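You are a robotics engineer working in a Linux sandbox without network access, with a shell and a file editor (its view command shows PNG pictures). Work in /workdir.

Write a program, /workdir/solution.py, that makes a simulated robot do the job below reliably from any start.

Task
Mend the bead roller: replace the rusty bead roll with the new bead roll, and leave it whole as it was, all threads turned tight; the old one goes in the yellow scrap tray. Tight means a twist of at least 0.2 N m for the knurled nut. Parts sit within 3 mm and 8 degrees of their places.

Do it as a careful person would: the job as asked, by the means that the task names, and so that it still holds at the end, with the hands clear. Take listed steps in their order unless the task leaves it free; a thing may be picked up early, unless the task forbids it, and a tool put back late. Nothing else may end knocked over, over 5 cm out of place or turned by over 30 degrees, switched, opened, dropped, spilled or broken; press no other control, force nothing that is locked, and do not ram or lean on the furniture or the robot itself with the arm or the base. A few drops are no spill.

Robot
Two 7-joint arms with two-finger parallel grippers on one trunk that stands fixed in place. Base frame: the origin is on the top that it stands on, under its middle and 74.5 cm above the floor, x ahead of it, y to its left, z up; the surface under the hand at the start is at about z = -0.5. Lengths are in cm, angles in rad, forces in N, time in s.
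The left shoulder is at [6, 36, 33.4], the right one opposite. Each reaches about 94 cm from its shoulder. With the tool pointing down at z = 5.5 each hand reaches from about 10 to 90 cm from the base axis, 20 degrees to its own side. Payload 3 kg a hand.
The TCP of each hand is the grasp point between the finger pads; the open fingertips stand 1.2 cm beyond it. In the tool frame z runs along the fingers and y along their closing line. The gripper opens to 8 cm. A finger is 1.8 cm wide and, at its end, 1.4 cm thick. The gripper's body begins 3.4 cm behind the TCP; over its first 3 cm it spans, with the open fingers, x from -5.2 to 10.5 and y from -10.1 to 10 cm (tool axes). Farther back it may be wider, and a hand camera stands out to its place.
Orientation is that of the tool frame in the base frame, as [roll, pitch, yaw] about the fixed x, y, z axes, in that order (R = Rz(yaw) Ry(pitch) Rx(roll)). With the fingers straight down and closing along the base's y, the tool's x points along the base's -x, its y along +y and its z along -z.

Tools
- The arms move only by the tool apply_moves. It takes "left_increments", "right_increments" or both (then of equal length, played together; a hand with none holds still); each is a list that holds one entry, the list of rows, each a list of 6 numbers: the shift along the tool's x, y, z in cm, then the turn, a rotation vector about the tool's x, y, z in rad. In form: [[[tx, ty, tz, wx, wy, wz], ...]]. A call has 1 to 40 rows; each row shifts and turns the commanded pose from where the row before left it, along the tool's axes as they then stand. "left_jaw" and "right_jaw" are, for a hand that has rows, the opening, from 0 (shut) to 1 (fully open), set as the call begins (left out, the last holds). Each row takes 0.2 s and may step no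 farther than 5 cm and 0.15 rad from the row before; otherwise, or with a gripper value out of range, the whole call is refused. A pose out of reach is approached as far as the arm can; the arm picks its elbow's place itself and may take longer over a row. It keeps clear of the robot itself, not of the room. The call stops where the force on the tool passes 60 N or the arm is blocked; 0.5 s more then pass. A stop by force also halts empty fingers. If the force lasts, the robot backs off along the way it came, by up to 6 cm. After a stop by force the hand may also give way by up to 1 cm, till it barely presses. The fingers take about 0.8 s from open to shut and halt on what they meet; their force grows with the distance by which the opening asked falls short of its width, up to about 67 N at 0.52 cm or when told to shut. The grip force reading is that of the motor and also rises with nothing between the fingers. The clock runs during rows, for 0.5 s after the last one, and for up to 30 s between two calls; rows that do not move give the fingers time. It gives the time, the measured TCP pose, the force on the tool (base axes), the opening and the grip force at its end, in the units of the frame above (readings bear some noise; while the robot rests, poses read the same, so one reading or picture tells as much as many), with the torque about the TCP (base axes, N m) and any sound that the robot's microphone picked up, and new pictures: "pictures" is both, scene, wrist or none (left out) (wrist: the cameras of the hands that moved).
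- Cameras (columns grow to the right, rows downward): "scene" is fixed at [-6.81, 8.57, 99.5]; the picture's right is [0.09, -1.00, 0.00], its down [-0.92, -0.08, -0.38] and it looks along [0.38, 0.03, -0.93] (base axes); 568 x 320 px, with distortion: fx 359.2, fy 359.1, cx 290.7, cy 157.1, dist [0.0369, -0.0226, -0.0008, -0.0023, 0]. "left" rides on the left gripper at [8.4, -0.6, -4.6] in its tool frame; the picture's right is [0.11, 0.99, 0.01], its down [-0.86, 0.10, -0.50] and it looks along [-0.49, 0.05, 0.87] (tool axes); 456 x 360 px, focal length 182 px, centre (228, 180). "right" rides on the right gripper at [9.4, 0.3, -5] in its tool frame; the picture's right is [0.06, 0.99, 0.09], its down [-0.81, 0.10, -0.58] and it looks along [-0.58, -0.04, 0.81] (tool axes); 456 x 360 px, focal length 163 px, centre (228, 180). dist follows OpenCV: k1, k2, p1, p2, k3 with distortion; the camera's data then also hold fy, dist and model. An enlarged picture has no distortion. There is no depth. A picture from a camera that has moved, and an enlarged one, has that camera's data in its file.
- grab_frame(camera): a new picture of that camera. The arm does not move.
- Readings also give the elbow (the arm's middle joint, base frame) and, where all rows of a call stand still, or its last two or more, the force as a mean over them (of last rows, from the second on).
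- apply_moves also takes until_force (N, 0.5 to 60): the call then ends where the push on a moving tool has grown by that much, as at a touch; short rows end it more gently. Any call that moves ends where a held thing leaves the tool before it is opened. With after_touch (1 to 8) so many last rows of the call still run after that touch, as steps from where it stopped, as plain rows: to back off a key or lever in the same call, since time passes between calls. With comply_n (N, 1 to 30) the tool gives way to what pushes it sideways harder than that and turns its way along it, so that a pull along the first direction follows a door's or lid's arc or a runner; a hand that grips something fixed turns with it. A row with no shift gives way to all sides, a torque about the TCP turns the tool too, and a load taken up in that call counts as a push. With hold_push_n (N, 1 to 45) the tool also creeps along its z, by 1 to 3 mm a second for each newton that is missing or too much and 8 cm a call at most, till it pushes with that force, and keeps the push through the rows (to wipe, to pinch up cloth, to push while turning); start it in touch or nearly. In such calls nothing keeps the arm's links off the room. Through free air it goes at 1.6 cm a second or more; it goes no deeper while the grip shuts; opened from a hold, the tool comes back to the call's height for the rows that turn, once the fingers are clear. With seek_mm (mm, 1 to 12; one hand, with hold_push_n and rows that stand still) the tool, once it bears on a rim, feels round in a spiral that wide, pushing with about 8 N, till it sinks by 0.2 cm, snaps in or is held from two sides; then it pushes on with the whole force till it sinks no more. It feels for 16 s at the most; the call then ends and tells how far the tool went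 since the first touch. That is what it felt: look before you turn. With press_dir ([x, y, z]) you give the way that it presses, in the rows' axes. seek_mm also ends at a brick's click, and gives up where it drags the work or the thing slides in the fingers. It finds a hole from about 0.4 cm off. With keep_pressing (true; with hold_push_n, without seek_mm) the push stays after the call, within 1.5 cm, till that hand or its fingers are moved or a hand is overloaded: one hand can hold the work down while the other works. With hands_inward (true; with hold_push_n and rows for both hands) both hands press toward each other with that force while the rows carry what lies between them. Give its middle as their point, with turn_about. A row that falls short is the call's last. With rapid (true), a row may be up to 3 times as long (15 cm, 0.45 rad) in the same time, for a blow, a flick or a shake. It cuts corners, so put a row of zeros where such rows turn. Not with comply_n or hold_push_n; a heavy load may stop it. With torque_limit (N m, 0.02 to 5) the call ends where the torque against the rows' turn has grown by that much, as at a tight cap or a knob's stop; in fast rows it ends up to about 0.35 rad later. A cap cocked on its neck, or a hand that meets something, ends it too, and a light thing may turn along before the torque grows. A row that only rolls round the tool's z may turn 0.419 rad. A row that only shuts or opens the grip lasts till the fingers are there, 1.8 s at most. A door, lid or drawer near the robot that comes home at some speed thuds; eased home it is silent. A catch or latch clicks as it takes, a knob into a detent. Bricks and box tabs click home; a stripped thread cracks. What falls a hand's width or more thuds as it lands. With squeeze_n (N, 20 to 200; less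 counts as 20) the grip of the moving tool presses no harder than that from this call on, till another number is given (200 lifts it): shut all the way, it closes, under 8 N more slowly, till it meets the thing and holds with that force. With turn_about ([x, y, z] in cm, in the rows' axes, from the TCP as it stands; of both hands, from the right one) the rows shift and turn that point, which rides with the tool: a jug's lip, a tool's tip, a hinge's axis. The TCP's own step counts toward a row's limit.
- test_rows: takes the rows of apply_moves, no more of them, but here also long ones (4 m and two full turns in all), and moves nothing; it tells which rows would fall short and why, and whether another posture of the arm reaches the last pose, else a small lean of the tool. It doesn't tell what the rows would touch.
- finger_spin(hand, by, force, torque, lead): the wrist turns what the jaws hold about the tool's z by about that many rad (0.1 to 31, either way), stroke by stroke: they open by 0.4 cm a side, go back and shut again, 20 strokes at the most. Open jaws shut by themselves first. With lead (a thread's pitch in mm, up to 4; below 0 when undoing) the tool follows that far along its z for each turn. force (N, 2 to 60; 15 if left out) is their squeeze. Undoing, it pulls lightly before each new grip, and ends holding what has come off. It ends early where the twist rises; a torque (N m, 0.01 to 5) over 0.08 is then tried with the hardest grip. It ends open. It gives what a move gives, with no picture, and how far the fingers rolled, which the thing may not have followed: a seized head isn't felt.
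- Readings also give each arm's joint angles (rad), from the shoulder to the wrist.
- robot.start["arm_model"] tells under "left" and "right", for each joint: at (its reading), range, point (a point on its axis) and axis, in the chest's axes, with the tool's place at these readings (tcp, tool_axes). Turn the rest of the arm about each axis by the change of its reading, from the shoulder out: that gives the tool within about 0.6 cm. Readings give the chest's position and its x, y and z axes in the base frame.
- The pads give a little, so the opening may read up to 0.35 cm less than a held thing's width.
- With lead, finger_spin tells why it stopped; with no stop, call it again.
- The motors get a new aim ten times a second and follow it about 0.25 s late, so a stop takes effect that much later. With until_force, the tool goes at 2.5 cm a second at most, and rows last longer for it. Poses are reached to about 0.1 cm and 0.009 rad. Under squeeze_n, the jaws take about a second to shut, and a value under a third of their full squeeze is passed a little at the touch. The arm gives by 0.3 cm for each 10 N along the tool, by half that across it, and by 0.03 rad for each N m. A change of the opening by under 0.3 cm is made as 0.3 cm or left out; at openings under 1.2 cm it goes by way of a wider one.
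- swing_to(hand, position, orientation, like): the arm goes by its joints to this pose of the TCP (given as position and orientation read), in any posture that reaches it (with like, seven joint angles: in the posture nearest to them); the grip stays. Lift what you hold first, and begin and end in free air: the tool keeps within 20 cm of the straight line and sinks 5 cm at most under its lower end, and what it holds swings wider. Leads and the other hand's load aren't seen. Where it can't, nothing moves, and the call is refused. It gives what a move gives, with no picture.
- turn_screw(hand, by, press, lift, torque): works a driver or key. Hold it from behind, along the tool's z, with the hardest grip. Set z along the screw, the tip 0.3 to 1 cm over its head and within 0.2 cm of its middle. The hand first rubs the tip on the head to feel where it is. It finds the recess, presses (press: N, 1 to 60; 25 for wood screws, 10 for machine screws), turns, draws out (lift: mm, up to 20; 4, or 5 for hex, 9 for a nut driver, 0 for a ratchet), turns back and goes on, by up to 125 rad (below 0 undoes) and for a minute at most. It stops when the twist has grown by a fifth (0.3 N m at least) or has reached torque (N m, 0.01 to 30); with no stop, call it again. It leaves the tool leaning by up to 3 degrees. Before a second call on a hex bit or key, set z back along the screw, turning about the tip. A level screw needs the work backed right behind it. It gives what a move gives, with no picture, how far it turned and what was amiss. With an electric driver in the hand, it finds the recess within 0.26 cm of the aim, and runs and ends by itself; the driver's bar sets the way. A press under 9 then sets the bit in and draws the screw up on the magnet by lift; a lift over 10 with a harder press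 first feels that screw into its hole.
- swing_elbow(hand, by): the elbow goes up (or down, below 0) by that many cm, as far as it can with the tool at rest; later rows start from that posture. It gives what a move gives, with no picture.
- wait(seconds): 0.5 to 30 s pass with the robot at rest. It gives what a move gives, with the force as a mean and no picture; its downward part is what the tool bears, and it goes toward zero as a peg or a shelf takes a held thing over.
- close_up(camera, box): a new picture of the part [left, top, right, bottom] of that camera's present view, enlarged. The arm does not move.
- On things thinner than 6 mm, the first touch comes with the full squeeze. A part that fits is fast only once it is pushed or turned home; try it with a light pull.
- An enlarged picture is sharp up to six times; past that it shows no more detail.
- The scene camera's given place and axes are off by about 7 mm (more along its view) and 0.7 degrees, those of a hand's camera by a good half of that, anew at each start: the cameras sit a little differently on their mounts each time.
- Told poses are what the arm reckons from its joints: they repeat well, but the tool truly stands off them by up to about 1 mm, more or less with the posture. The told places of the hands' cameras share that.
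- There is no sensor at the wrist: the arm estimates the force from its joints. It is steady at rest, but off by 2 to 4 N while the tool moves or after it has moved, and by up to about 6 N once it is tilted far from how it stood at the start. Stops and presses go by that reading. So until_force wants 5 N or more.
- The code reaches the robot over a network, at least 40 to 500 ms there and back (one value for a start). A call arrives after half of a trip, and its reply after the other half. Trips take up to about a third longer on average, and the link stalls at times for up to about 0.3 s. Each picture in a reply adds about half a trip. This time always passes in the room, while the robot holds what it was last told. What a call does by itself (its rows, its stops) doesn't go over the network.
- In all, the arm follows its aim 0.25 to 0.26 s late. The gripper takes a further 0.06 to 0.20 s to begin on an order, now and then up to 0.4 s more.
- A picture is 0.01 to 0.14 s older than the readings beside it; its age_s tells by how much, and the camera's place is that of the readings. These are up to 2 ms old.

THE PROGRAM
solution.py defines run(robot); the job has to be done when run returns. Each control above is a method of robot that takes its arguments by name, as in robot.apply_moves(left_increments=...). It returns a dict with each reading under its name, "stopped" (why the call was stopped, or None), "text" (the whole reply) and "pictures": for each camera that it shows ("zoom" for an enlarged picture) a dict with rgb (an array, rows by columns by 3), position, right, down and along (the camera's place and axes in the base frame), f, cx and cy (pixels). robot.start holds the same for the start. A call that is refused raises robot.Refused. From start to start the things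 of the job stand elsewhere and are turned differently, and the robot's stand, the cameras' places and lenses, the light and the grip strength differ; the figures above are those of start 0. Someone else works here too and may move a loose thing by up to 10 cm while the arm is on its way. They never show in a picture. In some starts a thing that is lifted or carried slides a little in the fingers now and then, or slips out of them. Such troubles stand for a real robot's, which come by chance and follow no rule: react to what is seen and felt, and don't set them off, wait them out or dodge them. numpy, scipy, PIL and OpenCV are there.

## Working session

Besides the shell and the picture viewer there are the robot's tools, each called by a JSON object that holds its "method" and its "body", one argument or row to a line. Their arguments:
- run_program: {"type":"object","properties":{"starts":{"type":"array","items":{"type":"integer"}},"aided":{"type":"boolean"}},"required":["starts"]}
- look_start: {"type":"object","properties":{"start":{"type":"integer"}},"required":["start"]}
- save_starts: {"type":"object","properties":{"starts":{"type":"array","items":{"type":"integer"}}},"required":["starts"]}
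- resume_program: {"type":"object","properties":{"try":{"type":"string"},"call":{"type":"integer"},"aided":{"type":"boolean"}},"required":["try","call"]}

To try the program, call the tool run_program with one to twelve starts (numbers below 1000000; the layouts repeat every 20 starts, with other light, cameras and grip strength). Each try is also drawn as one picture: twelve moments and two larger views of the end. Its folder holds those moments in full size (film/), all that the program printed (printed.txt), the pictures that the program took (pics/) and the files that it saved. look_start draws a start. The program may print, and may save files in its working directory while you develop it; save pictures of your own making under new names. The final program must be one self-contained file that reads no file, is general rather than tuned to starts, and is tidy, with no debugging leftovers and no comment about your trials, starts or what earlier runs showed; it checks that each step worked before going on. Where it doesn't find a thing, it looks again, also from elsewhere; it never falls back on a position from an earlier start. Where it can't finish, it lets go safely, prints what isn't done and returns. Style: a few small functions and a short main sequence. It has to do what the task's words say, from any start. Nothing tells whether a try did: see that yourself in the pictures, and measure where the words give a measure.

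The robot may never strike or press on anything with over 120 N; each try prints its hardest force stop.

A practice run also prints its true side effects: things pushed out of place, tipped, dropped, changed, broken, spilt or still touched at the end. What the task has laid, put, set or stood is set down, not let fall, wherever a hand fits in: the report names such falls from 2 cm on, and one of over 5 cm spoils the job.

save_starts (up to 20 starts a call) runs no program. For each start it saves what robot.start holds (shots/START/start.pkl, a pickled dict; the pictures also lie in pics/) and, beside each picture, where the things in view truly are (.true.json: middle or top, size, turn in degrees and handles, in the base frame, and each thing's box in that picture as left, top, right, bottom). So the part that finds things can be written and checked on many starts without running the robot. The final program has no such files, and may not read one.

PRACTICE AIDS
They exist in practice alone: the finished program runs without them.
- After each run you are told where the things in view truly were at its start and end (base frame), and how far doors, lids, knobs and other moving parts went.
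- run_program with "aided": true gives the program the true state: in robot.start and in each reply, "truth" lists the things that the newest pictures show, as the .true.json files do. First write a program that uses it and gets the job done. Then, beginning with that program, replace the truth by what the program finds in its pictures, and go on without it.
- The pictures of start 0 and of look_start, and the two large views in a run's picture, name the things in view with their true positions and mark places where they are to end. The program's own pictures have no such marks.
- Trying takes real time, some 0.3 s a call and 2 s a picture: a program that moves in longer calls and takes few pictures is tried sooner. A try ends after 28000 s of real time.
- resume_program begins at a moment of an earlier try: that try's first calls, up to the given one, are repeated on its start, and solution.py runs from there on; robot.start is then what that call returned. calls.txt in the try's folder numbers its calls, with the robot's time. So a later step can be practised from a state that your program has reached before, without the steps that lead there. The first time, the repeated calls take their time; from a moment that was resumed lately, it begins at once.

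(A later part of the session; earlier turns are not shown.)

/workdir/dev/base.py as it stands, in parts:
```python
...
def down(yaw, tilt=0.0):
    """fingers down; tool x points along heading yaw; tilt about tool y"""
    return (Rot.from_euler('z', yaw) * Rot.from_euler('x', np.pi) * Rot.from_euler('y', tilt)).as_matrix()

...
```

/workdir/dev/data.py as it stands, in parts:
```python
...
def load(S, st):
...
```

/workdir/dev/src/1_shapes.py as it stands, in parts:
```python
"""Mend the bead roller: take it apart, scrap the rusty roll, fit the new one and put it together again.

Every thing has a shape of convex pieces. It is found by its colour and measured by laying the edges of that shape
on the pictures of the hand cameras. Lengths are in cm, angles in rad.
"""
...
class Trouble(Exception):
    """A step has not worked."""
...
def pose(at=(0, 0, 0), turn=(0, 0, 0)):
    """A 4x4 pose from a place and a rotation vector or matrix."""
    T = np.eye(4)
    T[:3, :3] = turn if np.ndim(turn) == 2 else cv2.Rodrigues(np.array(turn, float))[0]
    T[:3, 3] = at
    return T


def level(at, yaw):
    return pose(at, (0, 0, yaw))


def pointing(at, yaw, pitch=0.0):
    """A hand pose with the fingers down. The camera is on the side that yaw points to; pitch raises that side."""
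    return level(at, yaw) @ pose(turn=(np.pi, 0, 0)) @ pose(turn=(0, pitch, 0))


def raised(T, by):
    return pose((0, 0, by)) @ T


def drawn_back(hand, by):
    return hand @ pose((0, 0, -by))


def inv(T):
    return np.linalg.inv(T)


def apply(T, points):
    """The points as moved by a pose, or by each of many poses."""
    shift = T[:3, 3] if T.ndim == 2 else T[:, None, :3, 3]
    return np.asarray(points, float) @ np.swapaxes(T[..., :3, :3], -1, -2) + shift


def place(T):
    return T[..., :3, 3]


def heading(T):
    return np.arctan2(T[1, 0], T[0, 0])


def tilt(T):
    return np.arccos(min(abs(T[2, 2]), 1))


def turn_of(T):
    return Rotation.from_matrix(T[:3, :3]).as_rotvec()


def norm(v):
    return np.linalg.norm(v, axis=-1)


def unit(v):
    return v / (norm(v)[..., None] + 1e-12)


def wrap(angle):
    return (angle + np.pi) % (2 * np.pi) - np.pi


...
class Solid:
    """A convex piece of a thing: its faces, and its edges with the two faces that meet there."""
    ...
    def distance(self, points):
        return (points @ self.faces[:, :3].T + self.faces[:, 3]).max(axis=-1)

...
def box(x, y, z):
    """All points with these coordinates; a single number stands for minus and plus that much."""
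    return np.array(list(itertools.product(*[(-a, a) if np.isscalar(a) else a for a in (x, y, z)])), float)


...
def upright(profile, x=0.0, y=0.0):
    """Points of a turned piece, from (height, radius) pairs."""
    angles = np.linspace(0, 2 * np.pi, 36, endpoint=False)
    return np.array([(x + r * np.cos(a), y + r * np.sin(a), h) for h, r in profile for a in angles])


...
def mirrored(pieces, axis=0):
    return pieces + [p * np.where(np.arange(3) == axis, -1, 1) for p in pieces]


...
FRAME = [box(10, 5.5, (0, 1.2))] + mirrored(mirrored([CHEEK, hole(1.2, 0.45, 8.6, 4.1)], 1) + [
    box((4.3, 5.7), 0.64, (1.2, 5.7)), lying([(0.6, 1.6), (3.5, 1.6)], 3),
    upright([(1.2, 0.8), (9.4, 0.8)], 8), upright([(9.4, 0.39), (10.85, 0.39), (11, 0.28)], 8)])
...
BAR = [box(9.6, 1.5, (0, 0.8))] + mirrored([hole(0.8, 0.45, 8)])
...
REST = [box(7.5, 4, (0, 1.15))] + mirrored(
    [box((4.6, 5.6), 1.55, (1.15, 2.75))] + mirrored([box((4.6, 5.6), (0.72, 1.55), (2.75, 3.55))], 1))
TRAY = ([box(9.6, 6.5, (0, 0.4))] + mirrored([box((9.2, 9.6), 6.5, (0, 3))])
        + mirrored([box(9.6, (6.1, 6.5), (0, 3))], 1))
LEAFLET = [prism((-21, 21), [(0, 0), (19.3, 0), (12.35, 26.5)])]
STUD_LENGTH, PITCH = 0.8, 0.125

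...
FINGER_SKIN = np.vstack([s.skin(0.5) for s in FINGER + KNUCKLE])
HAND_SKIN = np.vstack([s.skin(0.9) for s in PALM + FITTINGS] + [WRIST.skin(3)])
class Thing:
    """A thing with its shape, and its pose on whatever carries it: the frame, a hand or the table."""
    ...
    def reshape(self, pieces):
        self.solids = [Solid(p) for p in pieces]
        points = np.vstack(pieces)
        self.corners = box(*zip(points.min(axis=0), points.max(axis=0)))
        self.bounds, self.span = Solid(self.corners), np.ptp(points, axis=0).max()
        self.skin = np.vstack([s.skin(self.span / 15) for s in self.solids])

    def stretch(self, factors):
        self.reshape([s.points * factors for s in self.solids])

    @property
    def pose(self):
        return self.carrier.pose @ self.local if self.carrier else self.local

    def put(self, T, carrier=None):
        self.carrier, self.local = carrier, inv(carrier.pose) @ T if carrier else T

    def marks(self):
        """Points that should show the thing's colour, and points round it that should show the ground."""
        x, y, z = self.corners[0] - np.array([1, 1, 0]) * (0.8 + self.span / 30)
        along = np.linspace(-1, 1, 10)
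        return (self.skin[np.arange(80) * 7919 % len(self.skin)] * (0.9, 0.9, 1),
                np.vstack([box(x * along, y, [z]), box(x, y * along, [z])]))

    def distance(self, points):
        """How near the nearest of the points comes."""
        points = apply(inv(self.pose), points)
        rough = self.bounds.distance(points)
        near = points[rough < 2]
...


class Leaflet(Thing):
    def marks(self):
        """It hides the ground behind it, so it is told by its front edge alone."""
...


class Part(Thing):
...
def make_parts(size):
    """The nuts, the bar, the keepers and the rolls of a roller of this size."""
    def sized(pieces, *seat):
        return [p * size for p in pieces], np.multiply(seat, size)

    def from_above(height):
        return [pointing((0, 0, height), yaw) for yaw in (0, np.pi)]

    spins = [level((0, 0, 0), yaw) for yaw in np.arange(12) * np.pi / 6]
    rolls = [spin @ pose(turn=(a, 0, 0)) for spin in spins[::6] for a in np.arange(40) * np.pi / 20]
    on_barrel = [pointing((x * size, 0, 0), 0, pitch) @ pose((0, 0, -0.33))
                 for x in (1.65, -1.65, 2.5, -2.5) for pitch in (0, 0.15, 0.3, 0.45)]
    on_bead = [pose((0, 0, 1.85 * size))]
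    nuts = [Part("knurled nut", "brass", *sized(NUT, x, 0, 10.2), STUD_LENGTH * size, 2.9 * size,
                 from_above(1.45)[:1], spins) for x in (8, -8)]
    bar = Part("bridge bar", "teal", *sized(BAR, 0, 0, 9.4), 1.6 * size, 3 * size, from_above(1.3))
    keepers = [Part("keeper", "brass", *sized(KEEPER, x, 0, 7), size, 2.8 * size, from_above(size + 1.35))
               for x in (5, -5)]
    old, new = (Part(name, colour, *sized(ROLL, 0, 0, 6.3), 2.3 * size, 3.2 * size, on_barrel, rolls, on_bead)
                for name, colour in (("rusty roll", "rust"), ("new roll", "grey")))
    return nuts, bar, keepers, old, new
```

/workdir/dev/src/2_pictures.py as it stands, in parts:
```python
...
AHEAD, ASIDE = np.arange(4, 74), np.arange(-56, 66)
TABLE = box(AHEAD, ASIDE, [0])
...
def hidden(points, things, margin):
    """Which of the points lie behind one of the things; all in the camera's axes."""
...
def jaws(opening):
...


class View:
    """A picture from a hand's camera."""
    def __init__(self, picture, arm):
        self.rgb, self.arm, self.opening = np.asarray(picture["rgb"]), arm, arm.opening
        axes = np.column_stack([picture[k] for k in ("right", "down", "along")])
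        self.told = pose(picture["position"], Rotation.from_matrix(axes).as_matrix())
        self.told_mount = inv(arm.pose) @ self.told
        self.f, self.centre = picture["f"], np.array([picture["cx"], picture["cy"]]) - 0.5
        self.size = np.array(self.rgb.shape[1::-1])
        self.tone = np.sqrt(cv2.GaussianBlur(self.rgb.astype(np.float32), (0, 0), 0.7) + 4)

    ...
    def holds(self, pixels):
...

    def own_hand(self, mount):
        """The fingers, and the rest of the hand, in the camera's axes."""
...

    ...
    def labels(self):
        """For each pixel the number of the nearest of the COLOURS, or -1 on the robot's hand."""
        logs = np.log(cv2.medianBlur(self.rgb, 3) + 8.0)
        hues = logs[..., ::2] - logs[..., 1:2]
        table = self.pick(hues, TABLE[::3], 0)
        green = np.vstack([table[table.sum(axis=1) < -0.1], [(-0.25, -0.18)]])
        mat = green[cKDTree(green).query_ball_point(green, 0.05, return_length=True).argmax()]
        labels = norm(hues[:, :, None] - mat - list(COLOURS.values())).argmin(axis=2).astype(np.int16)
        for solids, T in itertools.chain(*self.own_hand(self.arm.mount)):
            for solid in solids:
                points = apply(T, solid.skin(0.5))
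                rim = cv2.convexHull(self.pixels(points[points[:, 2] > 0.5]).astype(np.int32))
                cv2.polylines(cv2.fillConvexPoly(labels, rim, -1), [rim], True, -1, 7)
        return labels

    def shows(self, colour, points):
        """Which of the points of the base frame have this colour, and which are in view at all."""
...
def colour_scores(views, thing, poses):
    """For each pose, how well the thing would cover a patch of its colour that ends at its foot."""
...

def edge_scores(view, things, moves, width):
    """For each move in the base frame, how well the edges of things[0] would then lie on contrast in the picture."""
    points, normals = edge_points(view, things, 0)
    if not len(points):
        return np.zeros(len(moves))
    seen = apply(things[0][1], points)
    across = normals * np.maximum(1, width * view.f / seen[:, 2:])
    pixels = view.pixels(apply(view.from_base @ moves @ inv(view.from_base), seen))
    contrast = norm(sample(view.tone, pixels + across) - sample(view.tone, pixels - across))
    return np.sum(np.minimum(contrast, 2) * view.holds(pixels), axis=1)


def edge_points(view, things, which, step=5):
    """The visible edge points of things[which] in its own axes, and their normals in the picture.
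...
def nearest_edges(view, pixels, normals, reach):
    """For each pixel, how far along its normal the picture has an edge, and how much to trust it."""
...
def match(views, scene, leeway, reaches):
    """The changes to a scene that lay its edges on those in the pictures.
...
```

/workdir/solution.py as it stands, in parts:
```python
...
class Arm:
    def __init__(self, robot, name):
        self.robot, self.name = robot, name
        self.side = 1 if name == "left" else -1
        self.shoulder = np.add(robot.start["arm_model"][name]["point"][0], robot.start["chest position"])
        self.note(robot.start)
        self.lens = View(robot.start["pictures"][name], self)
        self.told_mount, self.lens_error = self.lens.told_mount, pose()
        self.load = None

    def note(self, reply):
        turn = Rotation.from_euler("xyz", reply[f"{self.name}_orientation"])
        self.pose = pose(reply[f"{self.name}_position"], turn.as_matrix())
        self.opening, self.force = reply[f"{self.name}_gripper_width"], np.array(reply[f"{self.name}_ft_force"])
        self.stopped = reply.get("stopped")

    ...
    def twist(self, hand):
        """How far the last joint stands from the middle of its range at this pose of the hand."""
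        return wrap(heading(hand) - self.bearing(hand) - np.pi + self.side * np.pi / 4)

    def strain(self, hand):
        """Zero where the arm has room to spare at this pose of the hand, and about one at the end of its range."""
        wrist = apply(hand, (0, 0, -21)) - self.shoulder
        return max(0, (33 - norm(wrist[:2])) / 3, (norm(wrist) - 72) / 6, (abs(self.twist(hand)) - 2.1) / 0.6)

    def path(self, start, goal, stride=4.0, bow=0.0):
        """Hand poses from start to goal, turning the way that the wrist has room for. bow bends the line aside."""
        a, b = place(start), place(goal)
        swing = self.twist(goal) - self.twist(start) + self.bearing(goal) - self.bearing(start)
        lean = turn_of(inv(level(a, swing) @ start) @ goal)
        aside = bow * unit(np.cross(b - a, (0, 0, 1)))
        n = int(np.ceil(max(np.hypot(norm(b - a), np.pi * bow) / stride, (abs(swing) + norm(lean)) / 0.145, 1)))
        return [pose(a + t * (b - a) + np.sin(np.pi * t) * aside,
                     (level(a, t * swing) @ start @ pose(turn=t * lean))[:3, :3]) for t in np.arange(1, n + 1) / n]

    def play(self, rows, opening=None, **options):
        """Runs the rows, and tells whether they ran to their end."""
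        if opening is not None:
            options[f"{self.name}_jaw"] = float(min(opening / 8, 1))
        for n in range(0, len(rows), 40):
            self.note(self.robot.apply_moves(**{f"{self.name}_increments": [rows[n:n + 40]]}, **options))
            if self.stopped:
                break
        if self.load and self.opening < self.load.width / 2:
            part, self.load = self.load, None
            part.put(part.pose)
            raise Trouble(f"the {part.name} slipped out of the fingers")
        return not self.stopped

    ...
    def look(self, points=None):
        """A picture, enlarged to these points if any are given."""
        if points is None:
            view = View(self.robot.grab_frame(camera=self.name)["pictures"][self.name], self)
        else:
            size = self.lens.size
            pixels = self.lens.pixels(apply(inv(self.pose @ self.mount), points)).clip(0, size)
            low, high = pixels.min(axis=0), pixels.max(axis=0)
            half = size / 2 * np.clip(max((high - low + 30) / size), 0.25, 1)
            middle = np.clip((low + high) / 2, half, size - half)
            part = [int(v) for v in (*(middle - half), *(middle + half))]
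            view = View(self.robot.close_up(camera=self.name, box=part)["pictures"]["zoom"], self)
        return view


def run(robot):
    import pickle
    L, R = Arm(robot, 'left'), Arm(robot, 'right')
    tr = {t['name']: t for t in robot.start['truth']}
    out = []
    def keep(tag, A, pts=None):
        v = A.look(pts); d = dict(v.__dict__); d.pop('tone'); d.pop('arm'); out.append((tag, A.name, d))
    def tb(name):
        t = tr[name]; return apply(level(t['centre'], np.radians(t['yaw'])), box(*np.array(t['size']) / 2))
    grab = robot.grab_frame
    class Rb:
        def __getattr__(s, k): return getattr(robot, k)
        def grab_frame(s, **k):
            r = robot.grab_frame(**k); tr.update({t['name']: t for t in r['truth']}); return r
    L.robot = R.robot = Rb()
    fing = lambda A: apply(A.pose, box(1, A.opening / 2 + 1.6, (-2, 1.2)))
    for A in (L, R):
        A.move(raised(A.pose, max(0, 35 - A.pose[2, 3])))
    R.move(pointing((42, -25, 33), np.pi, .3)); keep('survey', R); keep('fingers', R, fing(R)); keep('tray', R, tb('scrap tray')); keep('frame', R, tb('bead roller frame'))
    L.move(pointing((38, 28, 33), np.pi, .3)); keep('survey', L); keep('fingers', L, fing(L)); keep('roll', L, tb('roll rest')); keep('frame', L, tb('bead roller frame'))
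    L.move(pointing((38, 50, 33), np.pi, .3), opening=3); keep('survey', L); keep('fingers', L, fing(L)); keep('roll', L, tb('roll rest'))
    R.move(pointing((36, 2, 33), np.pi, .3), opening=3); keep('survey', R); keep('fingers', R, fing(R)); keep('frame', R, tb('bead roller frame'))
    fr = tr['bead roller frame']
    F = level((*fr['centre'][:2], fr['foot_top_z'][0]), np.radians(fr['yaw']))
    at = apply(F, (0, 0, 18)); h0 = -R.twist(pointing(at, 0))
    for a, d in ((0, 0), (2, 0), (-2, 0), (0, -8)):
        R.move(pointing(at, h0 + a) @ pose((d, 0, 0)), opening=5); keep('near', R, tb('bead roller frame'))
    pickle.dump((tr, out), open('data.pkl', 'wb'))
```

```bash
cd /workdir && cp -r dev/src /tmp/src_v1 && cat > /tmp/e.py <<'EOF'
import sys; sys.path.insert(0,'dev'); from edit import *
# ---- shapes
rep('1_shapes.py','''    return np.arctan2(T[1, 0], T[0, 0])''','''    return np.arctan2(T[..., 1, 0], T[..., 0, 0])''')
rep('1_shapes.py','''def tilt(T):
    return np.arccos(min(abs(T[2, 2]), 1))
''','''def lean(hand):
    """The angle between the fingers and straight down."""
    return np.arccos(np.clip(-hand[..., 2, 2], -1, 1))
''')
rep('1_shapes.py','STUD_LENGTH, PITCH =','TRUNK = [upright([(0, 7), (100, 7)])] + mirrored([upright([(0, 8.5), (45, 10)], 6, 36)], 1)\nSTUD_LENGTH, PITCH =')
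rep('1_shapes.py','from_above(1.45)[:1]','from_above(1.6)[:1]')
rep('1_shapes.py','2.3 * size, 3.2 * size','2.5 * size, 3.2 * size')
rep('1_shapes.py','from_above(1.3))','from_above(1.35))')
# ---- pictures
rep('2_pictures.py','''        self.told_mount = inv(arm.pose) @ self.told
''','''        arm.told_mounts.append(inv(arm.pose) @ self.told)
''')
rep('2_pictures.py','''    @property
    def from_base(self):
        return inv(self.told @ self.arm.lens_error)
''','''    @property
    def hand(self):
        return self.told @ inv(np.mean(self.arm.told_mounts, axis=0))

    @property
    def from_base(self):
        return inv(self.hand @ self.arm.mount)
''')
rep('2_pictures.py','''        for solids, T in itertools.chain(*self.own_hand(self.arm.mount)):
''','''        load = [(self.arm.load.solids, inv(self.arm.mount) @ self.arm.load.local)] if self.arm.load else []
        for solids, T in itertools.chain(load, *self.own_hand(self.arm.mount)):
''')
rep('2_pictures.py','''or -1 on the robot's hand."""''','''or -1 on the hand and what it holds."""''')
EOF
python3 /tmp/e.py
cat > dev/src/3_arm.py <<'EOF'


# ---------------------------------------------------------------- arms

STILL = [0.0] * 6
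# Places from which a hand overlooks the table. At the first it is out of the other arm's way.
LOOKOUTS = {"right": [(42, -32, 33), (36, 2, 33), (54, -12, 36)], "left": [(38, 56, 35), (38, 28, 33), (54, 40, 36)]}


class Arm:
    def __init__(self, robot, name):
        self.robot, self.name, self.load = robot, name, None
        self.side = 1 if name == "left" else -1
        self.shoulder = np.add(robot.start["arm_model"][name]["point"][0], robot.start["chest position"])
        self.lookouts = [pointing(at, np.pi, 0.3) for at in LOOKOUTS[name]]
        self.note(robot.start)
        self.told_mounts = []
        self.lens = View(robot.start["pictures"][name], self)
        self.mount = self.told_mounts[0]

    def note(self, reply):
        turn = Rotation.from_euler("xyz", reply[f"{self.name}_orientation"])
        self.pose = pose(reply[f"{self.name}_position"], turn.as_matrix())
        self.opening, self.stopped = reply[f"{self.name}_gripper_width"], reply.get("stopped")

    def wrist(self, hand):
        """Where the wrist is, from the shoulder, at this pose of the hand."""
        return place(drawn_back(hand, 21)) - self.shoulder

    def bearing(self, hand):
        return np.arctan2(self.wrist(hand)[..., 1], self.wrist(hand)[..., 0])

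    def twist(self, hand):
        """How far the last joint stands from the middle of its range at this pose of the hand."""
        return wrap(heading(hand) - self.bearing(hand) - np.pi + self.side * np.pi / 4)

    def strain(self, hand):
        """Zero where the arm has room to spare at this pose of the hand, and about one at the end of its range."""
        wrist = self.wrist(hand)
        excess = (33 - norm(wrist[..., :2])) / 3, (norm(wrist) - 72) / 6, (abs(self.twist(hand)) - 2.1) / 0.6
        return np.max(excess, axis=0).clip(0)

    def path(self, start, goal, stride=4.0, bow=0.0):
        """Hand poses from start to goal, turning the way that the wrist has room for. bow bends the line aside."""
        a, b = place(start), place(goal)
        swing = self.twist(goal) - self.twist(start) + self.bearing(goal) - self.bearing(start)
        tip = turn_of(inv(level(a, swing) @ start) @ goal)
        aside = bow * unit(np.cross(b - a, (0, 0, 1)))
        n = int(np.ceil(max(np.hypot(norm(b - a), np.pi * bow) / stride, (abs(swing) + norm(tip)) / 0.145) - 1e-3))
        return [pose(a + t * (b - a) + np.sin(np.pi * t) * aside,
                     (level(a, t * swing) @ start @ pose(turn=t * tip))[:3, :3]) for t in np.arange(1, n + 1) / n]

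    def play(self, rows, opening=None, **options):
        """Runs the rows, and tells whether they ran to their end."""
        if opening is not None:
            options[f"{self.name}_jaw"] = float(min(opening / 8, 1))
        for n in range(0, max(len(rows), 1), 40):
            self.note(self.robot.apply_moves(**{f"{self.name}_increments": [rows[n:n + 40] or [STILL]]}, **options))
            if self.stopped:
                break
        if self.load and self.opening < self.load.width / 2:
            raise Trouble(f"the {self.unload().name} slipped out of the fingers")
        return not self.stopped

    def unload(self, carrier=None):
        part, self.load = self.load, None
        part.put(part.pose, carrier)
        return part

    def follow(self, poses, **options):
        steps = [inv(a) @ b for a, b in zip([self.pose] + poses, poses)]
        return self.play([np.append(place(step), turn_of(step)).round(5).tolist() for step in steps], **options)

    def move(self, goal, stride=4.0, **options):
        return self.follow(self.path(self.pose, goal, stride), **options)

    def look(self, points=None):
        """A picture, enlarged to these points if any are given."""
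        if points is None:
            view = View(self.robot.grab_frame(camera=self.name)["pictures"][self.name], self)
        else:
            size = self.lens.size
            pixels = self.lens.pixels(apply(inv(self.pose @ self.mount), points)).clip(0, size)
            low, high = pixels.min(axis=0), pixels.max(axis=0)
            half = size / 2 * np.clip(max((high - low + 30) / size), 0.25, 1)
            middle = np.clip((low + high) / 2, half, size - half)
            part = [int(v) for v in (*(middle - half), *(middle + half))]
            view = View(self.robot.close_up(camera=self.name, box=part)["pictures"]["zoom"], self)
        self.pose = view.hand
        return view
EOF
cat > dev/src/4_scene.py <<'EOF'


# ---------------------------------------------------------------- what is where

# How far a thing is likely to be off: shift (3), turn (3), size, and length against width.
UNSIZED = (0.6, 0.6, 0.3, 0, 0, 0.08, 0.05, 0.03)
GUESSED = (0.6, 0.6, 0.15, 0, 0.03, 0.08, 0, 0)
STANDING = (0.2, 0.2, 0.03, 0, 0, 0.03, 0, 0)
LOOSE = (0.3, 0.3, 0.06, 0.005, 0.03, 0.05, 0, 0)
SEATED = (0.06, 0.06, 0.15, 0.005, 0.005, 0.03, 0, 0)
HELD = (0.15, 0.015, 0.15, 0.005, 0.05, 0.005, 0, 0)
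WIDE, NEAR = (1, 0.8, 0.6, 0.45, 0.3, 0.2, 0.12, 0.08), (0.4, 0.3, 0.2, 0.12, 0.08)


def stretching(change):
    return 1 + change[6] + change[7] * np.array([1, -1, 0])


def spread(spots, yaws, T):
    """The pose T, turned by each of the yaws and shifted to each of the spots."""
    poses = np.tile([level((0, 0, 0), yaw) @ T for yaw in yaws], (len(spots), 1, 1))
    poses[:, :3, 3] += np.repeat(spots, len(yaws), axis=0)
    return poses


class Scene:
    """What is known about the arms and the things on the table."""

    def __init__(self, robot):
        self.arms = [Arm(robot, "right"), Arm(robot, "left")]
        self.at_work = self.arms[0]
        self.frame = Thing("bead roller", "teal", FRAME + [BAR[0] + (0, 0, 9.4)])
        self.tray = Thing("scrap tray", "brass", TRAY)
        self.rest = Thing("roll rest", "wood", REST)
        self.stands = [self.frame, self.tray, self.rest]
        self.things = self.stands + [Leaflet("leaflet", "grey", LEAFLET), Thing("trunk", "grey", TRUNK)]
        self.things[-1].put(pose())
        self.height = 0.0
        self.bare = np.zeros(len(TABLE), bool)

    def known(self, but=()):
        return [thing for thing in self.things if thing.local is not None and thing not in but]

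    def in_the_way(self, view, but=()):
        others = [(thing.solids, self.seen_pose(view, thing)) for thing in self.known(but)]
        return others + [*itertools.chain(*view.own_hand(view.arm.mount))]

    @staticmethod
    def seen_pose(view, thing):
        return inv(view.arm.mount) @ thing.local if thing.carrier is view.arm else view.from_base @ thing.pose

    def floor(self, points):
        """The points, set down on the table or on a plate that stands there."""
        points = points * (1, 1, 0) + (0, 0, self.height)
        for thing in set(self.stands) & set(self.known()):
            plate = thing.solids[0]
            over = plate.distance(apply(inv(thing.pose), points) * (1, 1, 0)) < 0.01
            points[over, 2] = apply(thing.pose, plate.points)[:, 2].max()
        return points

    def clearance(self, points, but=()):
        return min(points[:, 2].min() - self.height + 0.6, *(thing.distance(points) for thing in self.known(but)))

    def note_mat(self, view):
        """Marks where the view shows the bare mat."""
        points = TABLE + (0, 0, self.height)
        bare, in_view = view.shows("mat", points)
        seen = apply(view.from_base, points)
        in_view &= (bare | ~hidden(seen, self.in_the_way(view), 0.7)) & (norm(seen) < 2 * view.told[2, 3])
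        self.bare[in_view] = bare[in_view]
        taken = cv2.medianBlur(np.uint8(self.bare).reshape(len(AHEAD), -1), 5).ravel() == 0
        self.room = cKDTree(TABLE[taken]).query(TABLE)[0]
        self.table = Solid((TABLE[self.room > 2.5, None] + box(2.5, 2.5, 99)).reshape(-1, 3))

    def guesses(self, views, thing):
        """The few poses that best explain the patches of the thing's colour."""
        spots = self.floor(TABLE[(TABLE % (1 + (thing.span > 14)) == 0).all(axis=1)])
        spots = spots[self.table.distance(spots * (1, 1, 0)) < 0.6 * thing.corners[0, 1]]
        middles = spots + apply(thing.lies[0], thing.corners.mean(axis=0))
        spots = spots[np.any([view.shows(thing.colour, middles + shift)[0] for view in views
                              for shift in box(thing.span / 8, thing.span / 8, [0])], axis=0)]
        yaws = np.arange(0, 2 * np.pi, min(np.pi / 10, 5 / thing.span))
        poses = np.vstack([spread(spots, yaws, lie) for lie in thing.lies])
        merit = colour_scores(views, thing, poses)
        for twin in self.known():
            merit[(twin.colour == thing.colour) & (norm(place(poses) - place(twin.pose)) < 2.5)] = 0
        for _ in range(4):
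            if merit.max(initial=0) > 0.2:
                best = poses[merit.argmax()]
                merit[norm(place(poses) - place(best)) < 2.5] = 0
                yield best

    def snap(self, views, thing):
        """Slides and turns the thing to where its edges lie on the most contrast."""
        steps, middle = np.linspace(-1, 1, 13) * (0.8 + thing.span / 12), place(thing.pose)
        moves = spread(middle + box(steps, steps, [0]), np.linspace(-0.3, 0.3, 15), pose(-middle))
        merit = sum(edge_scores(view, [(thing.solids, view.from_base @ thing.pose)] + self.in_the_way(view, [thing]),
                                moves, (steps[1] - steps[0]) * 0.7) for view in views)
        thing.put(moves[merit.argmax()] @ thing.pose)

    def measure(self, views, thing, leeway, reaches=NEAR):
        """Fits the thing to the views, and tells whether the first has its colour and the last its edges there."""
        own_axes = inv(level(place(thing.pose), heading(thing.pose))) @ thing.pose
        pivot = thing.local if isinstance(thing.carrier, Arm) else own_axes
        fixed = {view: (self.seen_pose(view, thing) @ inv(pivot), self.in_the_way(view, [thing])) for view in views}

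        def seen(change, view):
            return fixed[view][0] @ pose(change[:3], change[3:6]) @ pivot @ np.diag([*stretching(change), 1])

        change = match(views, lambda change, view: ([(thing.solids, seen(change, view))], fixed[view][1]), leeway, reaches)
        first, last = views[0], views[-1]
        edges = support(last, [(thing.solids, seen(change, last))] + fixed[last][1], 0)
        colour = colour_share(first, thing.colour, apply(seen(change, first), thing.marks()[0]), fixed[first][1])
        if not borne_out(edges, colour):
            return False
        thing.local = thing.local @ inv(pivot) @ pose(change[:3], change[3:6]) @ pivot
        if change[6]:
            thing.stretch(stretching(change))
        return True

    def recognise(self, views, thing, leeway=GUESSED):
        """Looks for the thing all over these views, and tells whether it is found. One view is looked into closer."""
        before = thing.carrier, thing.local
        thing.local = None
        for guess in list(self.guesses(views, thing)):
            thing.put(guess)
            if len(views) == 1:
                best = [views[0], views[0].arm.look(apply(guess, thing.corners * 1.3))]
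            else:
                best = sorted(views, key=lambda view: colour_scores([view], thing, guess[None])[0])
                best.insert(0, best[-1])
            self.snap(best[1:], thing)
            if self.measure(best, thing, leeway, WIDE):
                return True
        thing.carrier, thing.local = before
        return False


def calibrate_on_fingers(arm, views):
    """Finds how the camera truly sits on the hand, from where it sees the fingers."""
    def improved(mount, leeway, reaches):
        change = match(views, lambda change, view: view.own_hand(mount @ pose(change[:3], change[3:])), leeway, reaches)
        return mount @ pose(change[:3], change[3:])

    def merit(mount):
        return np.mean([support(view, sum(view.own_hand(mount), []), n) for view in views for n in (0, 1)])

    steps = np.linspace(-0.9, 0.9, 5)
    tries = [improved(arm.mount @ pose(at), [0.5] * 3 + [0] * 3, (0.3, 0.25, 0.2, 0.1)) for at in box(steps, steps, [0])]
    mount = improved(max(tries, key=merit), [0.5] * 3 + [0.004] * 3, (0.15, 0.1, 0.06, 0.04))
    if merit(mount) < 0.4:
        raise Trouble(f"the {arm.name} camera does not show its fingers clearly")
    arm.mount = mount


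def calibrate_on_frame(frame, arm, finger_views, frame_views):
    """Measures the size and height of the roller together with the camera's seat, from views all round it."""
    def changed(change):
        return arm.mount @ pose(change[:3], change[3:6]), frame.pose @ level(change[6:9], change[9])

    def model(change, view):
        mount, T = changed(change)
        fingers, hand = view.own_hand(mount)
        if view in finger_views:
            return fingers, hand
        sag = pose(change[11:].reshape(-1, 3)[frame_views.index(view)])
        return [(frame.solids, inv(sag @ view.hand @ mount) @ T @ np.diag([1 + change[10]] * 3 + [1]))], fingers + hand

    leeway = [0.1] * 3 + [0.004] * 3 + [0.5, 0.5, 0.5, 0.03, 0.02] + [0.02] * 3 * len(frame_views)
    change = match(finger_views + frame_views, model, leeway, NEAR + (0.05,))
    arm.mount, frame.local = changed(change)
    frame.stretch(1 + change[10])
EOF
cat >> /tmp/e2.py <<'EOF'
EOF
cat > /tmp/e.py <<'EOF'
import sys; sys.path.insert(0,'dev'); from edit import *
rep('2_pictures.py','def edge_scores(','''def colour_share(view, colour, points, things):
    """The share of the points in plain view that have the colour. Points and things are in the camera's axes."""
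    coloured, in_view = view.shows(colour, apply(inv(view.from_base), points[~hidden(points, things, 0)]))
    return coloured.sum() / max(in_view.sum(), 1)


def borne_out(edges, colour):
    return edges > 0.3 and colour > 0.3


def edge_scores(''')
EOF
python3 /tmp/e.py
cat > dev/src/5_moves.py <<'EOF'


# ---------------------------------------------------------------- getting about and looking

def cheapest(prices, surcharge):
    """The least sum of price and surcharge, and its index. Only surcharges that may matter are worked out."""
    best = np.inf, 0
    for n in np.argsort(prices)[:200]:
        if prices[n] < best[0]:
            best = min(best, (prices[n] + surcharge(n), n))
    return best


def hand_points(opening, load=None):
    """Points on the hand and on what it holds, in tool axes."""
    held = [apply(load.local, load.skin)] if load else []
    return np.vstack([HAND_SKIN] + [apply(jaw, FINGER_SKIN) for jaw in jaws(opening)] + held)


def crowding(scene, points, margin, but):
    """Zero where the points keep the margin from all things but one, and one where they touch."""
    return max(0, 1 - scene.clearance(points, [but]) / margin) ** 2


def travel(scene, arm, goal, **options):
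    """Takes the hand to the goal by the lowest way that is clear, with the other arm out of the way."""
    if scene.at_work is not arm:
        travel(scene, scene.at_work, scene.at_work.lookouts[0])
        scene.at_work = arm
    ways, prices = [], []
    for top, bow in itertools.product(np.arange(min(arm.pose[2, 3], goal[2, 3], 42), 43, 3), (0, 6, -6, 12, -12)):
        up, over = (raised(T, max(0, top - T[2, 3])) for T in (arm.pose, goal))
        ways.append([up] + arm.path(up, over, bow=bow))
        prices.append(top + abs(bow) + 20 * arm.strain(np.array(ways[-1])).max() ** 2)
    points = hand_points(max(arm.opening, options.get("opening", 0)), arm.load)
    way = ways[cheapest(prices, lambda n: 200 * max(crowding(scene, apply(T, points), 3, arm.load) for T in ways[n]))[1]]
    if not arm.follow(arm.path(arm.pose, way[0]) + way[1:] + arm.path(way[-1], goal), **options):
        raise Trouble(f"the {arm.name} arm was stopped on its way")


def find(scene, thing):
    """Looks for the thing from above where the hand is, then from elsewhere."""
    here = scene.at_work
    stations = [(here, raised(here.pose, max(0, min(12, 30 - here.pose[2, 3]))))]
    stations += [(arm, T) for arm in sorted(scene.arms, key=lambda arm: arm is not here) for T in arm.lookouts[::-1]]
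    for arm, station in stations:
        travel(scene, arm, station)
        if scene.recognise([arm.look()], thing):
            return
    raise Trouble(f"the {thing.name} is nowhere to be seen")


def check(scene, *things):
    """Measures the things from where the hand is. One that has gone is found anew, and the step has to begin again."""
    arm = scene.at_work
    view = arm.look()
    for thing in things:
        if isinstance(thing, Part):
            leeway = {arm: HELD, scene.frame: SEATED}.get(thing.carrier, LOOSE)
            views = [view, arm.look(apply(thing.pose, thing.corners))] if thing.span < 5 else [view]
        else:
            leeway, views = STANDING, [view]
        if not (scene.measure(views, thing, leeway) or scene.measure(views, thing, np.multiply(leeway, 3), WIDE)):
            if thing is not arm.load:
                find(scene, thing)
            raise Trouble(f"the {thing.name} was not where it had been")


def overlook(scene):
    """Takes both hands over the table. Gives the views of the table, and for each arm those of its fingers."""
    right, left = scene.arms
    views, fingers = [], {right: [], left: []}
    for arm in scene.arms:
        arm.move(raised(arm.pose, max(0, 35 - arm.pose[2, 3])))
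    for arm, lookout, opening in ((right, 0, 8), (left, 1, 8), (left, 0, 3), (right, 1, 3)):
        arm.move(arm.lookouts[lookout], opening=opening)
        views.append(arm.look())
        fingers[arm].append(arm.look(apply(arm.pose, box(1, opening / 2 + 1.6, (-2, 1.2)))))
    return views, fingers


def size_up(scene, finger_views):
    """Looks at the roller from all round, and gives its size."""
    arm, frame, views = scene.arms[0], scene.frame, []
    above = apply(frame.pose, (0, 0, 18))
    for twist, back in ((0, 8), (-2, 0), (0, 0), (2, 0)):
        travel(scene, arm, pointing(above, twist - arm.twist(pointing(above, 0))) @ pose((-back, 0, 0)), opening=5)
        views.append(arm.look(apply(frame.pose, frame.corners)))
    frame.reshape([piece * frame.span / 20 for piece in FRAME + [BAR[0] + (0, 0, 9.4)]])
    if not scene.measure([arm.look()] + views, frame, UNSIZED[:7] + (0,), WIDE):
        raise Trouble("the bead roller was not where it had been")
    calibrate_on_frame(frame, arm, finger_views, views)
    return frame.span / 20


def survey(scene):
    """Calibrates the cameras, finds everything on the table, and gives the parts."""
    views, fingers = overlook(scene)
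    for arm in scene.arms:
        calibrate_on_fingers(arm, fingers[arm])
    for view in views:
        scene.note_mat(view)
    for thing in scene.things[:4]:
        if not scene.recognise(views, thing, UNSIZED) and thing in (scene.frame, scene.tray):
            find(scene, thing)
    size = size_up(scene, fingers[scene.arms[0]])
    scene.frame.reshape([piece * size for piece in FRAME])
    scene.height = scene.frame.pose[2, 3]
    for thing in set(scene.stands) & set(scene.known()):
        thing.put(raised(thing.pose, scene.height - thing.pose[2, 3]))
    nuts, bar, keepers, old, new = make_parts(size)
    if not scene.recognise(views, new):
        find(scene, new)
    for part in (*nuts, bar, *keepers, old):
        part.put(scene.frame.pose @ part.seat, scene.frame)
    scene.things += [*nuts, bar, *keepers, old, new]
    return nuts, bar, keepers, old, new
EOF
cat > dev/src/6_steps.py <<'EOF'


# ---------------------------------------------------------------- taking and putting

SLACK = 1.2
YAWS = np.arange(24) * np.pi / 12


def best_hand(scene, arm, hands, part, prices=0, margin=0.8):
    """The cost and the index of the easiest of these poses for a hand that is round the part."""
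    points = hand_points(part.width + SLACK, part if part is arm.load and margin > 1 else None)
    prices = prices + 10 * arm.strain(hands) ** 2 + 10 * lean(hands) ** 2 + 0.1 * abs(arm.twist(hands))
    return cheapest(prices, lambda n: 30 * crowding(scene, apply(hands[n], points), margin, part))


def choose_grip(scene, part, goal, twist):
    """The arm and the grip that best suit the part both where it is and at the goal."""
    options = []
    for arm, grip in itertools.product(scene.arms, part.grips):
        hands = part.pose @ part.turns @ grip
        cost, n = best_hand(scene, arm, hands, part, 0 if twist is None else 2 * abs(arm.twist(hands) - twist))
        cost += best_hand(scene, arm, goal @ part.turns @ grip, part)[0] + abs(grip[0, 3]) + 2 * (arm.side > 0)
        options.append((cost, arm, part.turns[n] @ grip))
    return min(options, key=lambda option: option[0])[1:]


def reach_for(scene, part, goal, twist=None):
    """Brings an open hand round the part. Gives the arm and its grip."""
    arm, grip = choose_grip(scene, part, goal, twist)
    near = [thing for thing in scene.stands if thing.local is not None and thing.distance([place(part.pose)]) < 4]
    travel(scene, arm, drawn_back(part.pose @ grip, 7), opening=part.width + SLACK)
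    check(scene, *near, part)
    arm.move(drawn_back(part.pose @ grip, 3))
    check(scene, *near, part)
    if not arm.follow([drawn_back(part.pose @ grip, by) for by in np.linspace(2.5, 0, 6)], until_force=8):
        if norm(place(arm.pose) - place(part.pose @ grip)) > 0.4:
            arm.move(drawn_back(arm.pose, 5))
            raise Trouble(f"the fingers met something on their way to the {part.name}")
    return arm, grip


def let_go(arm, part):
    arm.follow([arm.pose, drawn_back(arm.pose, 2), drawn_back(arm.pose, 4)], opening=part.width + SLACK)


def shut_on(arm, part, rows=(), squeeze=60, **options):
    """Shuts the jaws on the part and runs the rows. Tells whether they ran to their end."""
    done = arm.play([STILL, *rows], opening=0, squeeze_n=squeeze, **options)
    if abs(arm.opening - part.width) > 0.55:
        let_go(arm, part)
        raise Trouble(f"the fingers missed the {part.name}")
    return done


def lift(arm, part, grip):
    """Draws up the part that the jaws have shut on, and so lined up between them."""
    miss = place(inv(arm.pose) @ part.pose @ grip)
    arm.load, part.carrier, part.local = part, arm, pose(miss * (1, 0, 1)) @ inv(grip)
    if not arm.move(raised(arm.pose, part.depth + 0.5), stride=0.5, until_force=15):
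        let_go(arm, arm.unload())
        raise Trouble(f"the {part.name} does not come free")


def take(scene, part, goal):
    """Gives the arm that holds the part, picking it up first if need be."""
    if not isinstance(part.carrier, Arm):
        arm, grip = reach_for(scene, part, goal)
        shut_on(arm, part)
        lift(arm, part, grip)
    return part.carrier


def lower(arm, goal, height):
    """Lowers the held part from that height over its goal till it touches. Gives the height at which it did."""
    hand = goal @ inv(arm.load.local)
    heights = [*np.arange(height, 0.5, -0.3), *np.arange(min(height, 0.4), -0.7, -0.12)]
    arm.follow([raised(hand, h) for h in heights], until_force=6)
    return arm.pose[2, 3] - hand[2, 3]


def set_down(scene, arm, spots, prices, *stands):
    """Sets the held part down on the best of the spots."""
    part = arm.load
    lies = [lie for lie in part.lies[0] @ part.turns[:40] if lean(lie @ inv(part.local)) < 0.7]
    goals = np.vstack([spread(spots, YAWS, lie) for lie in lies])
    hands = raised(goals, 1.2) @ inv(part.local)
    prices = np.tile(np.repeat(prices, len(YAWS)), len(lies)) + abs(arm.twist(hands) - arm.twist(arm.pose))
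    goal = goals[best_hand(scene, arm, hands, part, prices, margin=1.2)[1]]
    travel(scene, arm, raised(goal, 4) @ inv(part.local))
    check(scene, *stands, part)
    arm.move(raised(goal, 2) @ inv(part.local))
    if abs(lower(arm, goal, 1.7)) > 0.6:
        scene.room[norm(TABLE - place(goal)) < part.span / 2 + 3] = 0
        raise Trouble(f"something is under the {part.name}")
    let_go(arm, arm.unload())
    check(scene, part)


# ---------------------------------------------------------------- the steps of the job

STROKE = 3.77


def seat_of(scene, part):
    return scene.frame.pose @ part.seat


def lay_aside(scene, part):
    """Lays the part on the bare mat, with room round it for a hand."""
    arm = take(scene, part, seat_of(scene, part))
    free = (TABLE % 3 == 0).all(axis=1) & (scene.room > part.span / 2 + 2) & (arm.side * TABLE[:, 1] > -25)
    spots = TABLE[free] + (0, 0, scene.height)
    prices = 0.1 * norm(spots - place(arm.pose))
    for thing in scene.known([part]):
        wish = 14 if np.ptp(thing.corners[:, 2]) > 5 else part.span / 2 + 5
        gaps = np.min([solid.distance(apply(inv(thing.pose), spots)) for solid in thing.solids], axis=0)
        prices += (wish - gaps).clip(0)
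    set_down(scene, arm, spots, prices)


def scrap(scene, roll):
    tray = scene.tray
    arm = take(scene, roll, raised(tray.pose, 4))
    spots = scene.floor(apply(tray.pose, box((-2, 0, 2), (-1.5, 0, 1.5), [0])))
    set_down(scene, arm, spots, norm(spots - place(tray.pose)), tray)


def guide_in(scene, arm, part, depth, twist=None):
    """Lowers the held part to its seat, by sight and then by touch. Gives the height over it at which it stopped."""
    hands = seat_of(scene, part) @ part.turns @ inv(part.local)
    turn = part.turns[best_hand(scene, arm, hands, part, 0 if twist is None else 2 * abs(arm.twist(hands) - twist))[1]]
    travel(scene, arm, raised(seat_of(scene, part) @ turn, part.depth + 3.5) @ inv(part.local))
    for height in (1.3, 0.5):
        check(scene, scene.frame, part)
        arm.move(raised(seat_of(scene, part) @ turn, part.depth + height) @ inv(part.local), stride=1)
    check(scene, scene.frame)
    return lower(arm, raised(seat_of(scene, part) @ turn, part.depth - depth), depth + 0.3)


def fit(scene, part):
    arm = take(scene, part, seat_of(scene, part))
    if abs(guide_in(scene, arm, part, part.depth)) > 0.4:
        arm.move(raised(arm.pose, part.depth + 1), stride=0.5)
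        raise Trouble(f"the {part.name} has not gone home")
    let_go(arm, arm.unload(scene.frame))
    check_seated(scene, part)


def check_seated(scene, part):
    check(scene, scene.frame, part)
    if norm(place(part.local) - place(part.seat)) > 0.3:
        raise Trouble(f"the {part.name} is not in its seat")


def turning(angle, lead=PITCH):
    """Rows that roll the hand by that angle, tightening if it is positive, and follow the thread."""
    n = int(np.ceil(abs(angle) / 0.419))
    return [[0, 0, lead * angle / n / (2 * np.pi), 0, 0, angle / n]] * n


def stroke(scene, arm, nut, angle, **options):
    """Grips the nut and turns it. Tells whether it turned all the way."""
    before = arm.twist(arm.pose)
    done = shut_on(arm, nut, turning(angle), **options)
    nut.local = raised(nut.local, (arm.twist(arm.pose) - before) * PITCH / (2 * np.pi))
    return done


def swing_back(arm, nut, twist):
    arm.play([STILL] + turning(arm.twist(arm.pose) - twist, 0), opening=nut.width + SLACK)


def holds_fast(arm):
    """Tries what the jaws hold with a light pull."""
    before = arm.pose[2, 3]
    arm.play([[0, 0, -0.3, 0, 0, 0]])
    if arm.pose[2, 3] - before > 0.15:
        return False
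    arm.play([[0, 0, 0.3, 0, 0, 0]])
    return True


def unscrew(scene, nut):
    arm, grip = reach_for(scene, nut, nut.pose, -STROKE / 2)
    for n in range(16):
        stroke(scene, arm, nut, -STROKE, squeeze=30 if n else 60)
        if n >= 5 and not holds_fast(arm):
            nut.put(arm.pose @ inv(grip))
            return lift(arm, nut, grip)
        swing_back(arm, nut, -STROKE / 2)
    let_go(arm, nut)
    raise Trouble("the knurled nut does not come off")


def start_thread(scene, nut):
    arm = take(scene, nut, seat_of(scene, nut))
    height = guide_in(scene, arm, nut, 0, STROKE / 2)
    if abs(height) < 0.45:
        arm.play(turning(STROKE), turn_about=place(nut.local).tolist())
    if abs(height) >= 0.45 or not holds_fast(arm):
        arm.move(raised(arm.pose, 2))
        raise Trouble("the knurled nut has not caught its thread")
    let_go(arm, arm.unload(scene.frame))
    nut.local = raised(nut.seat, nut.depth - 0.15)


def tighten(scene, nut):
    arm, _ = reach_for(scene, nut, nut.pose, STROKE / 2)
    while True:
        ran_freely = stroke(scene, arm, nut, STROKE, squeeze=20, torque_limit=0.3)
        swing_back(arm, nut, STROKE / 2)
        if nut.local[2, 3] - nut.seat[2, 3] < (-0.15 if ran_freely else 0.2):
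            break
    for _ in range(4):
        arm.note(arm.robot.finger_spin(hand=arm.name, by=4, lead=10 * PITCH, torque=0.45, force=50))
        if arm.stopped:
            break
    tight = "torque asked for" in (arm.stopped or "")
    let_go(arm, nut)
    check_seated(scene, nut)
    if not tight:
        raise Trouble("the knurled nut is not tight")


def attempt(step, scene, *parts):
    for tries_left in reversed(range(6)):
        try:
            return step(scene, *parts)
        except Trouble as trouble:
            if not tries_left:
                raise
            print(f"Trying again: {trouble}.")


def run(robot):
    scene, steps = Scene(robot), []
    try:
        nuts, bar, keepers, old, new = attempt(survey, scene)
        steps += [(step, nut) for nut in nuts for step in (unscrew, lay_aside)]
        steps += [(lay_aside, part) for part in (bar, *keepers)] + [(scrap, old)]
        steps += [(fit, part) for part in (new, *keepers, bar)]
        steps += [(step, nut) for nut in nuts for step in (start_thread, tighten)]
        while steps:
            attempt(steps[0][0], scene, steps[0][1])
            del steps[0]
        print("The bead roller is mended.")
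    except (Trouble, robot.Refused) as trouble:
        left = ", ".join(f"{step.__name__.replace('_', ' ')} ({part.name})" for step, part in steps)
        print(f"Giving up: {trouble}. Not done: {left or 'the whole job'}.")
    travel(scene, scene.at_work, scene.at_work.lookouts[0])
EOF
cat > dev/debug.py <<'EOF'


# ================================================================ debugging wrapper (development only)
import time as _time, pickle as _pickle, traceback as _tb
np.set_printoptions(precision=2, suppress=True, linewidth=200)
_D = dict(clock=0, calls=0, truth=[], n=0, depth=0, pics=0)
_LOG = open('log.txt', 'w')
def _log(*a):
    print('%6.1f %3d' % (_D['clock'], _D['calls']), ' ' * _D['depth'], *a, file=_LOG, flush=True)
_NAMES = {'bead roller': 'bead roller frame', 'keeper': 'bearing keeper', 'rusty roll': 'rusty bead roll', 'new roll': 'new bead roll', 'leaflet': 'bead roller leaflet'}
def _err(thing):
    c = apply(thing.pose, thing.corners.mean(axis=0))
    ts = [t for t in _D['truth'] if t['name'] == _NAMES.get(thing.name, thing.name) and 'centre' in t]
    if not ts: return ''
    t = min(ts, key=lambda t: norm(c - t['centre']))
    return 'ERR %s yaw %.0f tilt %s/%.0f' % (c - t['centre'], np.degrees(wrap(2 * (heading(thing.pose) - np.radians(t['yaw']))) / 2), t['tilt'], np.degrees(np.arccos(min(1, abs(thing.pose[2, 2])))))
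class _Robot:
    def __init__(s, r): s.r = r; s.start = r.start; s.Refused = r.Refused
    def __getattr__(s, k):
        f = getattr(s.r, k)
        def g(**kw):
            r = f(**kw); _D['calls'] += 1; _D['clock'] = r.get('clock', _D['clock'])
            if r.get('pictures'): _D['pics'] += 1; _D['truth'] = r.get('truth') or []
            else:
                h = kw.get('hand') or ('left' if 'left_increments' in kw else 'right')
                if h + '_position' in r:
                    rows = kw.get(h + '_increments', [[]])[0]
                    _log('.', k[:6], h[0], len(rows), {a: (round(b, 2) if isinstance(b, float) else b) for a, b in kw.items() if 'incr' not in a and a not in ('hand', 'turn_about')} or '', np.array(r[h + '_position']), 'F', np.array(r[h + '_ft_force']), 'Mz', r[h + '_moment'][2], 'w', r[h + '_gripper_width'], 'q', np.array(r[h + '_joint angles']), (r['stopped'] or '')[:150], r.get('fingers rolled', ''), *[l for l in r['text'].split('\n') if 'sound' in l or 'heard' in l or 'short' in l])
            return r
        return g
def _trace(name):
    f = globals()[name]
    def g(*a, **k):
        _log('>', name, *[x.name for x in a if isinstance(x, (Thing, Arm))]); _D['depth'] += 1
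        try:
            r = f(*a, **k)
            if isinstance(r, (bool, float, np.floating)): _log('=', name, round(r, 3))
            return r
        except Trouble as t:
            if not hasattr(t, 'told'): t.told = 1; _log('!! TROUBLE', t)
            raise
        finally: _D['depth'] -= 1
    g.__name__ = name; globals()[name] = g
for _n in 'survey size_up unscrew lay_aside scrap fit start_thread tighten find reach_for lift lower holds_fast guide_in set_down stand_up'.split():
    if _n in globals(): _trace(_n)
_borne = borne_out
def borne_out(*a):
    _D['scores'] = a; return _borne(*a)
_support = support
def support(view, things, which):
    _D['last'] = view, things; return _support(view, things, which)
def _overlay(view, things, name):
    im = (255 * (view.rgb / 255.) ** 0.7).astype(np.uint8)
    pts, nr = edge_points(view, things, 0, 3)
    if len(pts):
        px = view.pixels(apply(things[0][1], pts)); g, w = nearest_edges(view, px, nr, 3)
        for p, ok in zip(px.round().astype(int), (abs(g) < 1.2) & (w > 0.2)): im[p[1], p[0]] = (0, 255, 0) if ok else (255, 0, 0)
    cv2.imwrite(name, im[..., ::-1], [cv2.IMWRITE_JPEG_QUALITY, 92])
_measure = Scene.measure
def _m(self, views, thing, leeway, reaches=NEAR):
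    before = thing.local.copy(); t = _time.process_time()
    ok = _measure(self, views, thing, leeway, reaches); _D['n'] += 1
    d = inv(before) @ thing.local
    _log('m%03d' % _D['n'], thing.name, 'OK' if ok else 'NO', getattr(thing.carrier, 'name', '-')[:5], 'sc', np.array(_D['scores'][:2], float), 'd', place(thing.local) - place(before), np.round(turn_of(d), 3).tolist(), _err(thing), '%.1fs' % (_time.process_time() - t))
    _overlay(*_D['last'], 'm%03d.jpg' % _D['n'])
    return ok
Scene.measure = _m
_choose = choose_grip
def choose_grip(scene, part, *a):
    t = _time.process_time(); arm, grip = _choose(scene, part, *a); h = part.pose @ grip
    _log('grip', arm.name, place(h), 'in part', place(grip), 'lean %.2f twist %.2f strain %.2f clear %.2f' % (lean(h), arm.twist(h), arm.strain(h), scene.clearance(apply(h, hand_points(part.width + SLACK)), [part])), '%.1fs' % (_time.process_time() - t))
    return arm, grip
_attempt = attempt
def attempt(step, scene, *parts):
    _D['scene'] = scene
    robots = [a.robot for a in scene.arms]
    for a in scene.arms: a.robot = None
    try:
        state = dict(things=[(t.name, [s.points for s in t.solids], getattr(t.carrier, 'name', None), t.local) for t in scene.things], arms=[(a.mount, a.told_mounts, a.lens.f, a.lens.centre, a.lens.size) for a in scene.arms], at_work=scene.at_work.name, rest={k: v for k, v in scene.__dict__.items() if isinstance(v, (float, np.ndarray))}, table=getattr(getattr(scene, 'table', None), 'points', None))
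        _pickle.dump(state, open('state%03d.pkl' % _D['calls'], 'wb'))
    finally:
        for a, r in zip(scene.arms, robots): a.robot = r
    return _attempt(step, scene, *parts)
_run = run
def run(robot):
    t = _time.time()
    try: _run(_Robot(robot))
    except Exception: _log(_tb.format_exc()); print(_tb.format_exc()[-700:])
    print('clock %.0f calls %d pics %d real %.0f cpu %.0f' % (_D['clock'], _D['calls'], _D['pics'], _time.time() - t, _time.process_time()))
EOF
cat > dev/build.py <<'EOF'
import sys,glob
fs=sorted(glob.glob('/workdir/dev/src/*.py'))+['/workdir/dev/%s.py'%a for a in sys.argv[1:]]
s=''.join(open(f).read() for f in fs); compile(s,'solution.py','exec'); open('/workdir/solution.py','w').write(s); print(s.count('\n'),'lines')
EOF
python3 dev/build.py debug; python3 -m pyflakes solution.py 2>&1 | head
```

```text
1186 lines
python3.13: No module named pyflakes
```

```bash
cd /workdir && cat > /tmp/e.py <<'EOF'
import sys; sys.path.insert(0,'dev'); from edit import *
rep('6_steps.py','prices=0, margin=0.8):','prices=0, load=None):')
rep('6_steps.py','part if part is arm.load and margin > 1 else None)','load)')
rep('6_steps.py','points), margin, part))','points), 1, part))')
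rep('6_steps.py','prices, margin=1.2)','prices, load=part)')
rep('6_steps.py','''    lies = [lie for lie in part.lies[0] @ part.turns[:40] if lean(lie @ inv(part.local)) < 0.7]''','''    lies = [lie for lie in part.lies[0] @ part.turns if lie[0, 0] > 0.99 and lean(lie @ inv(part.local)) < 0.7]''')
rep('6_steps.py','raised(goals, 1.2)','raised(goals, 0.8)')
EOF
python3 /tmp/e.py; python3 dev/build.py debug
```

```text
1186 lines
```

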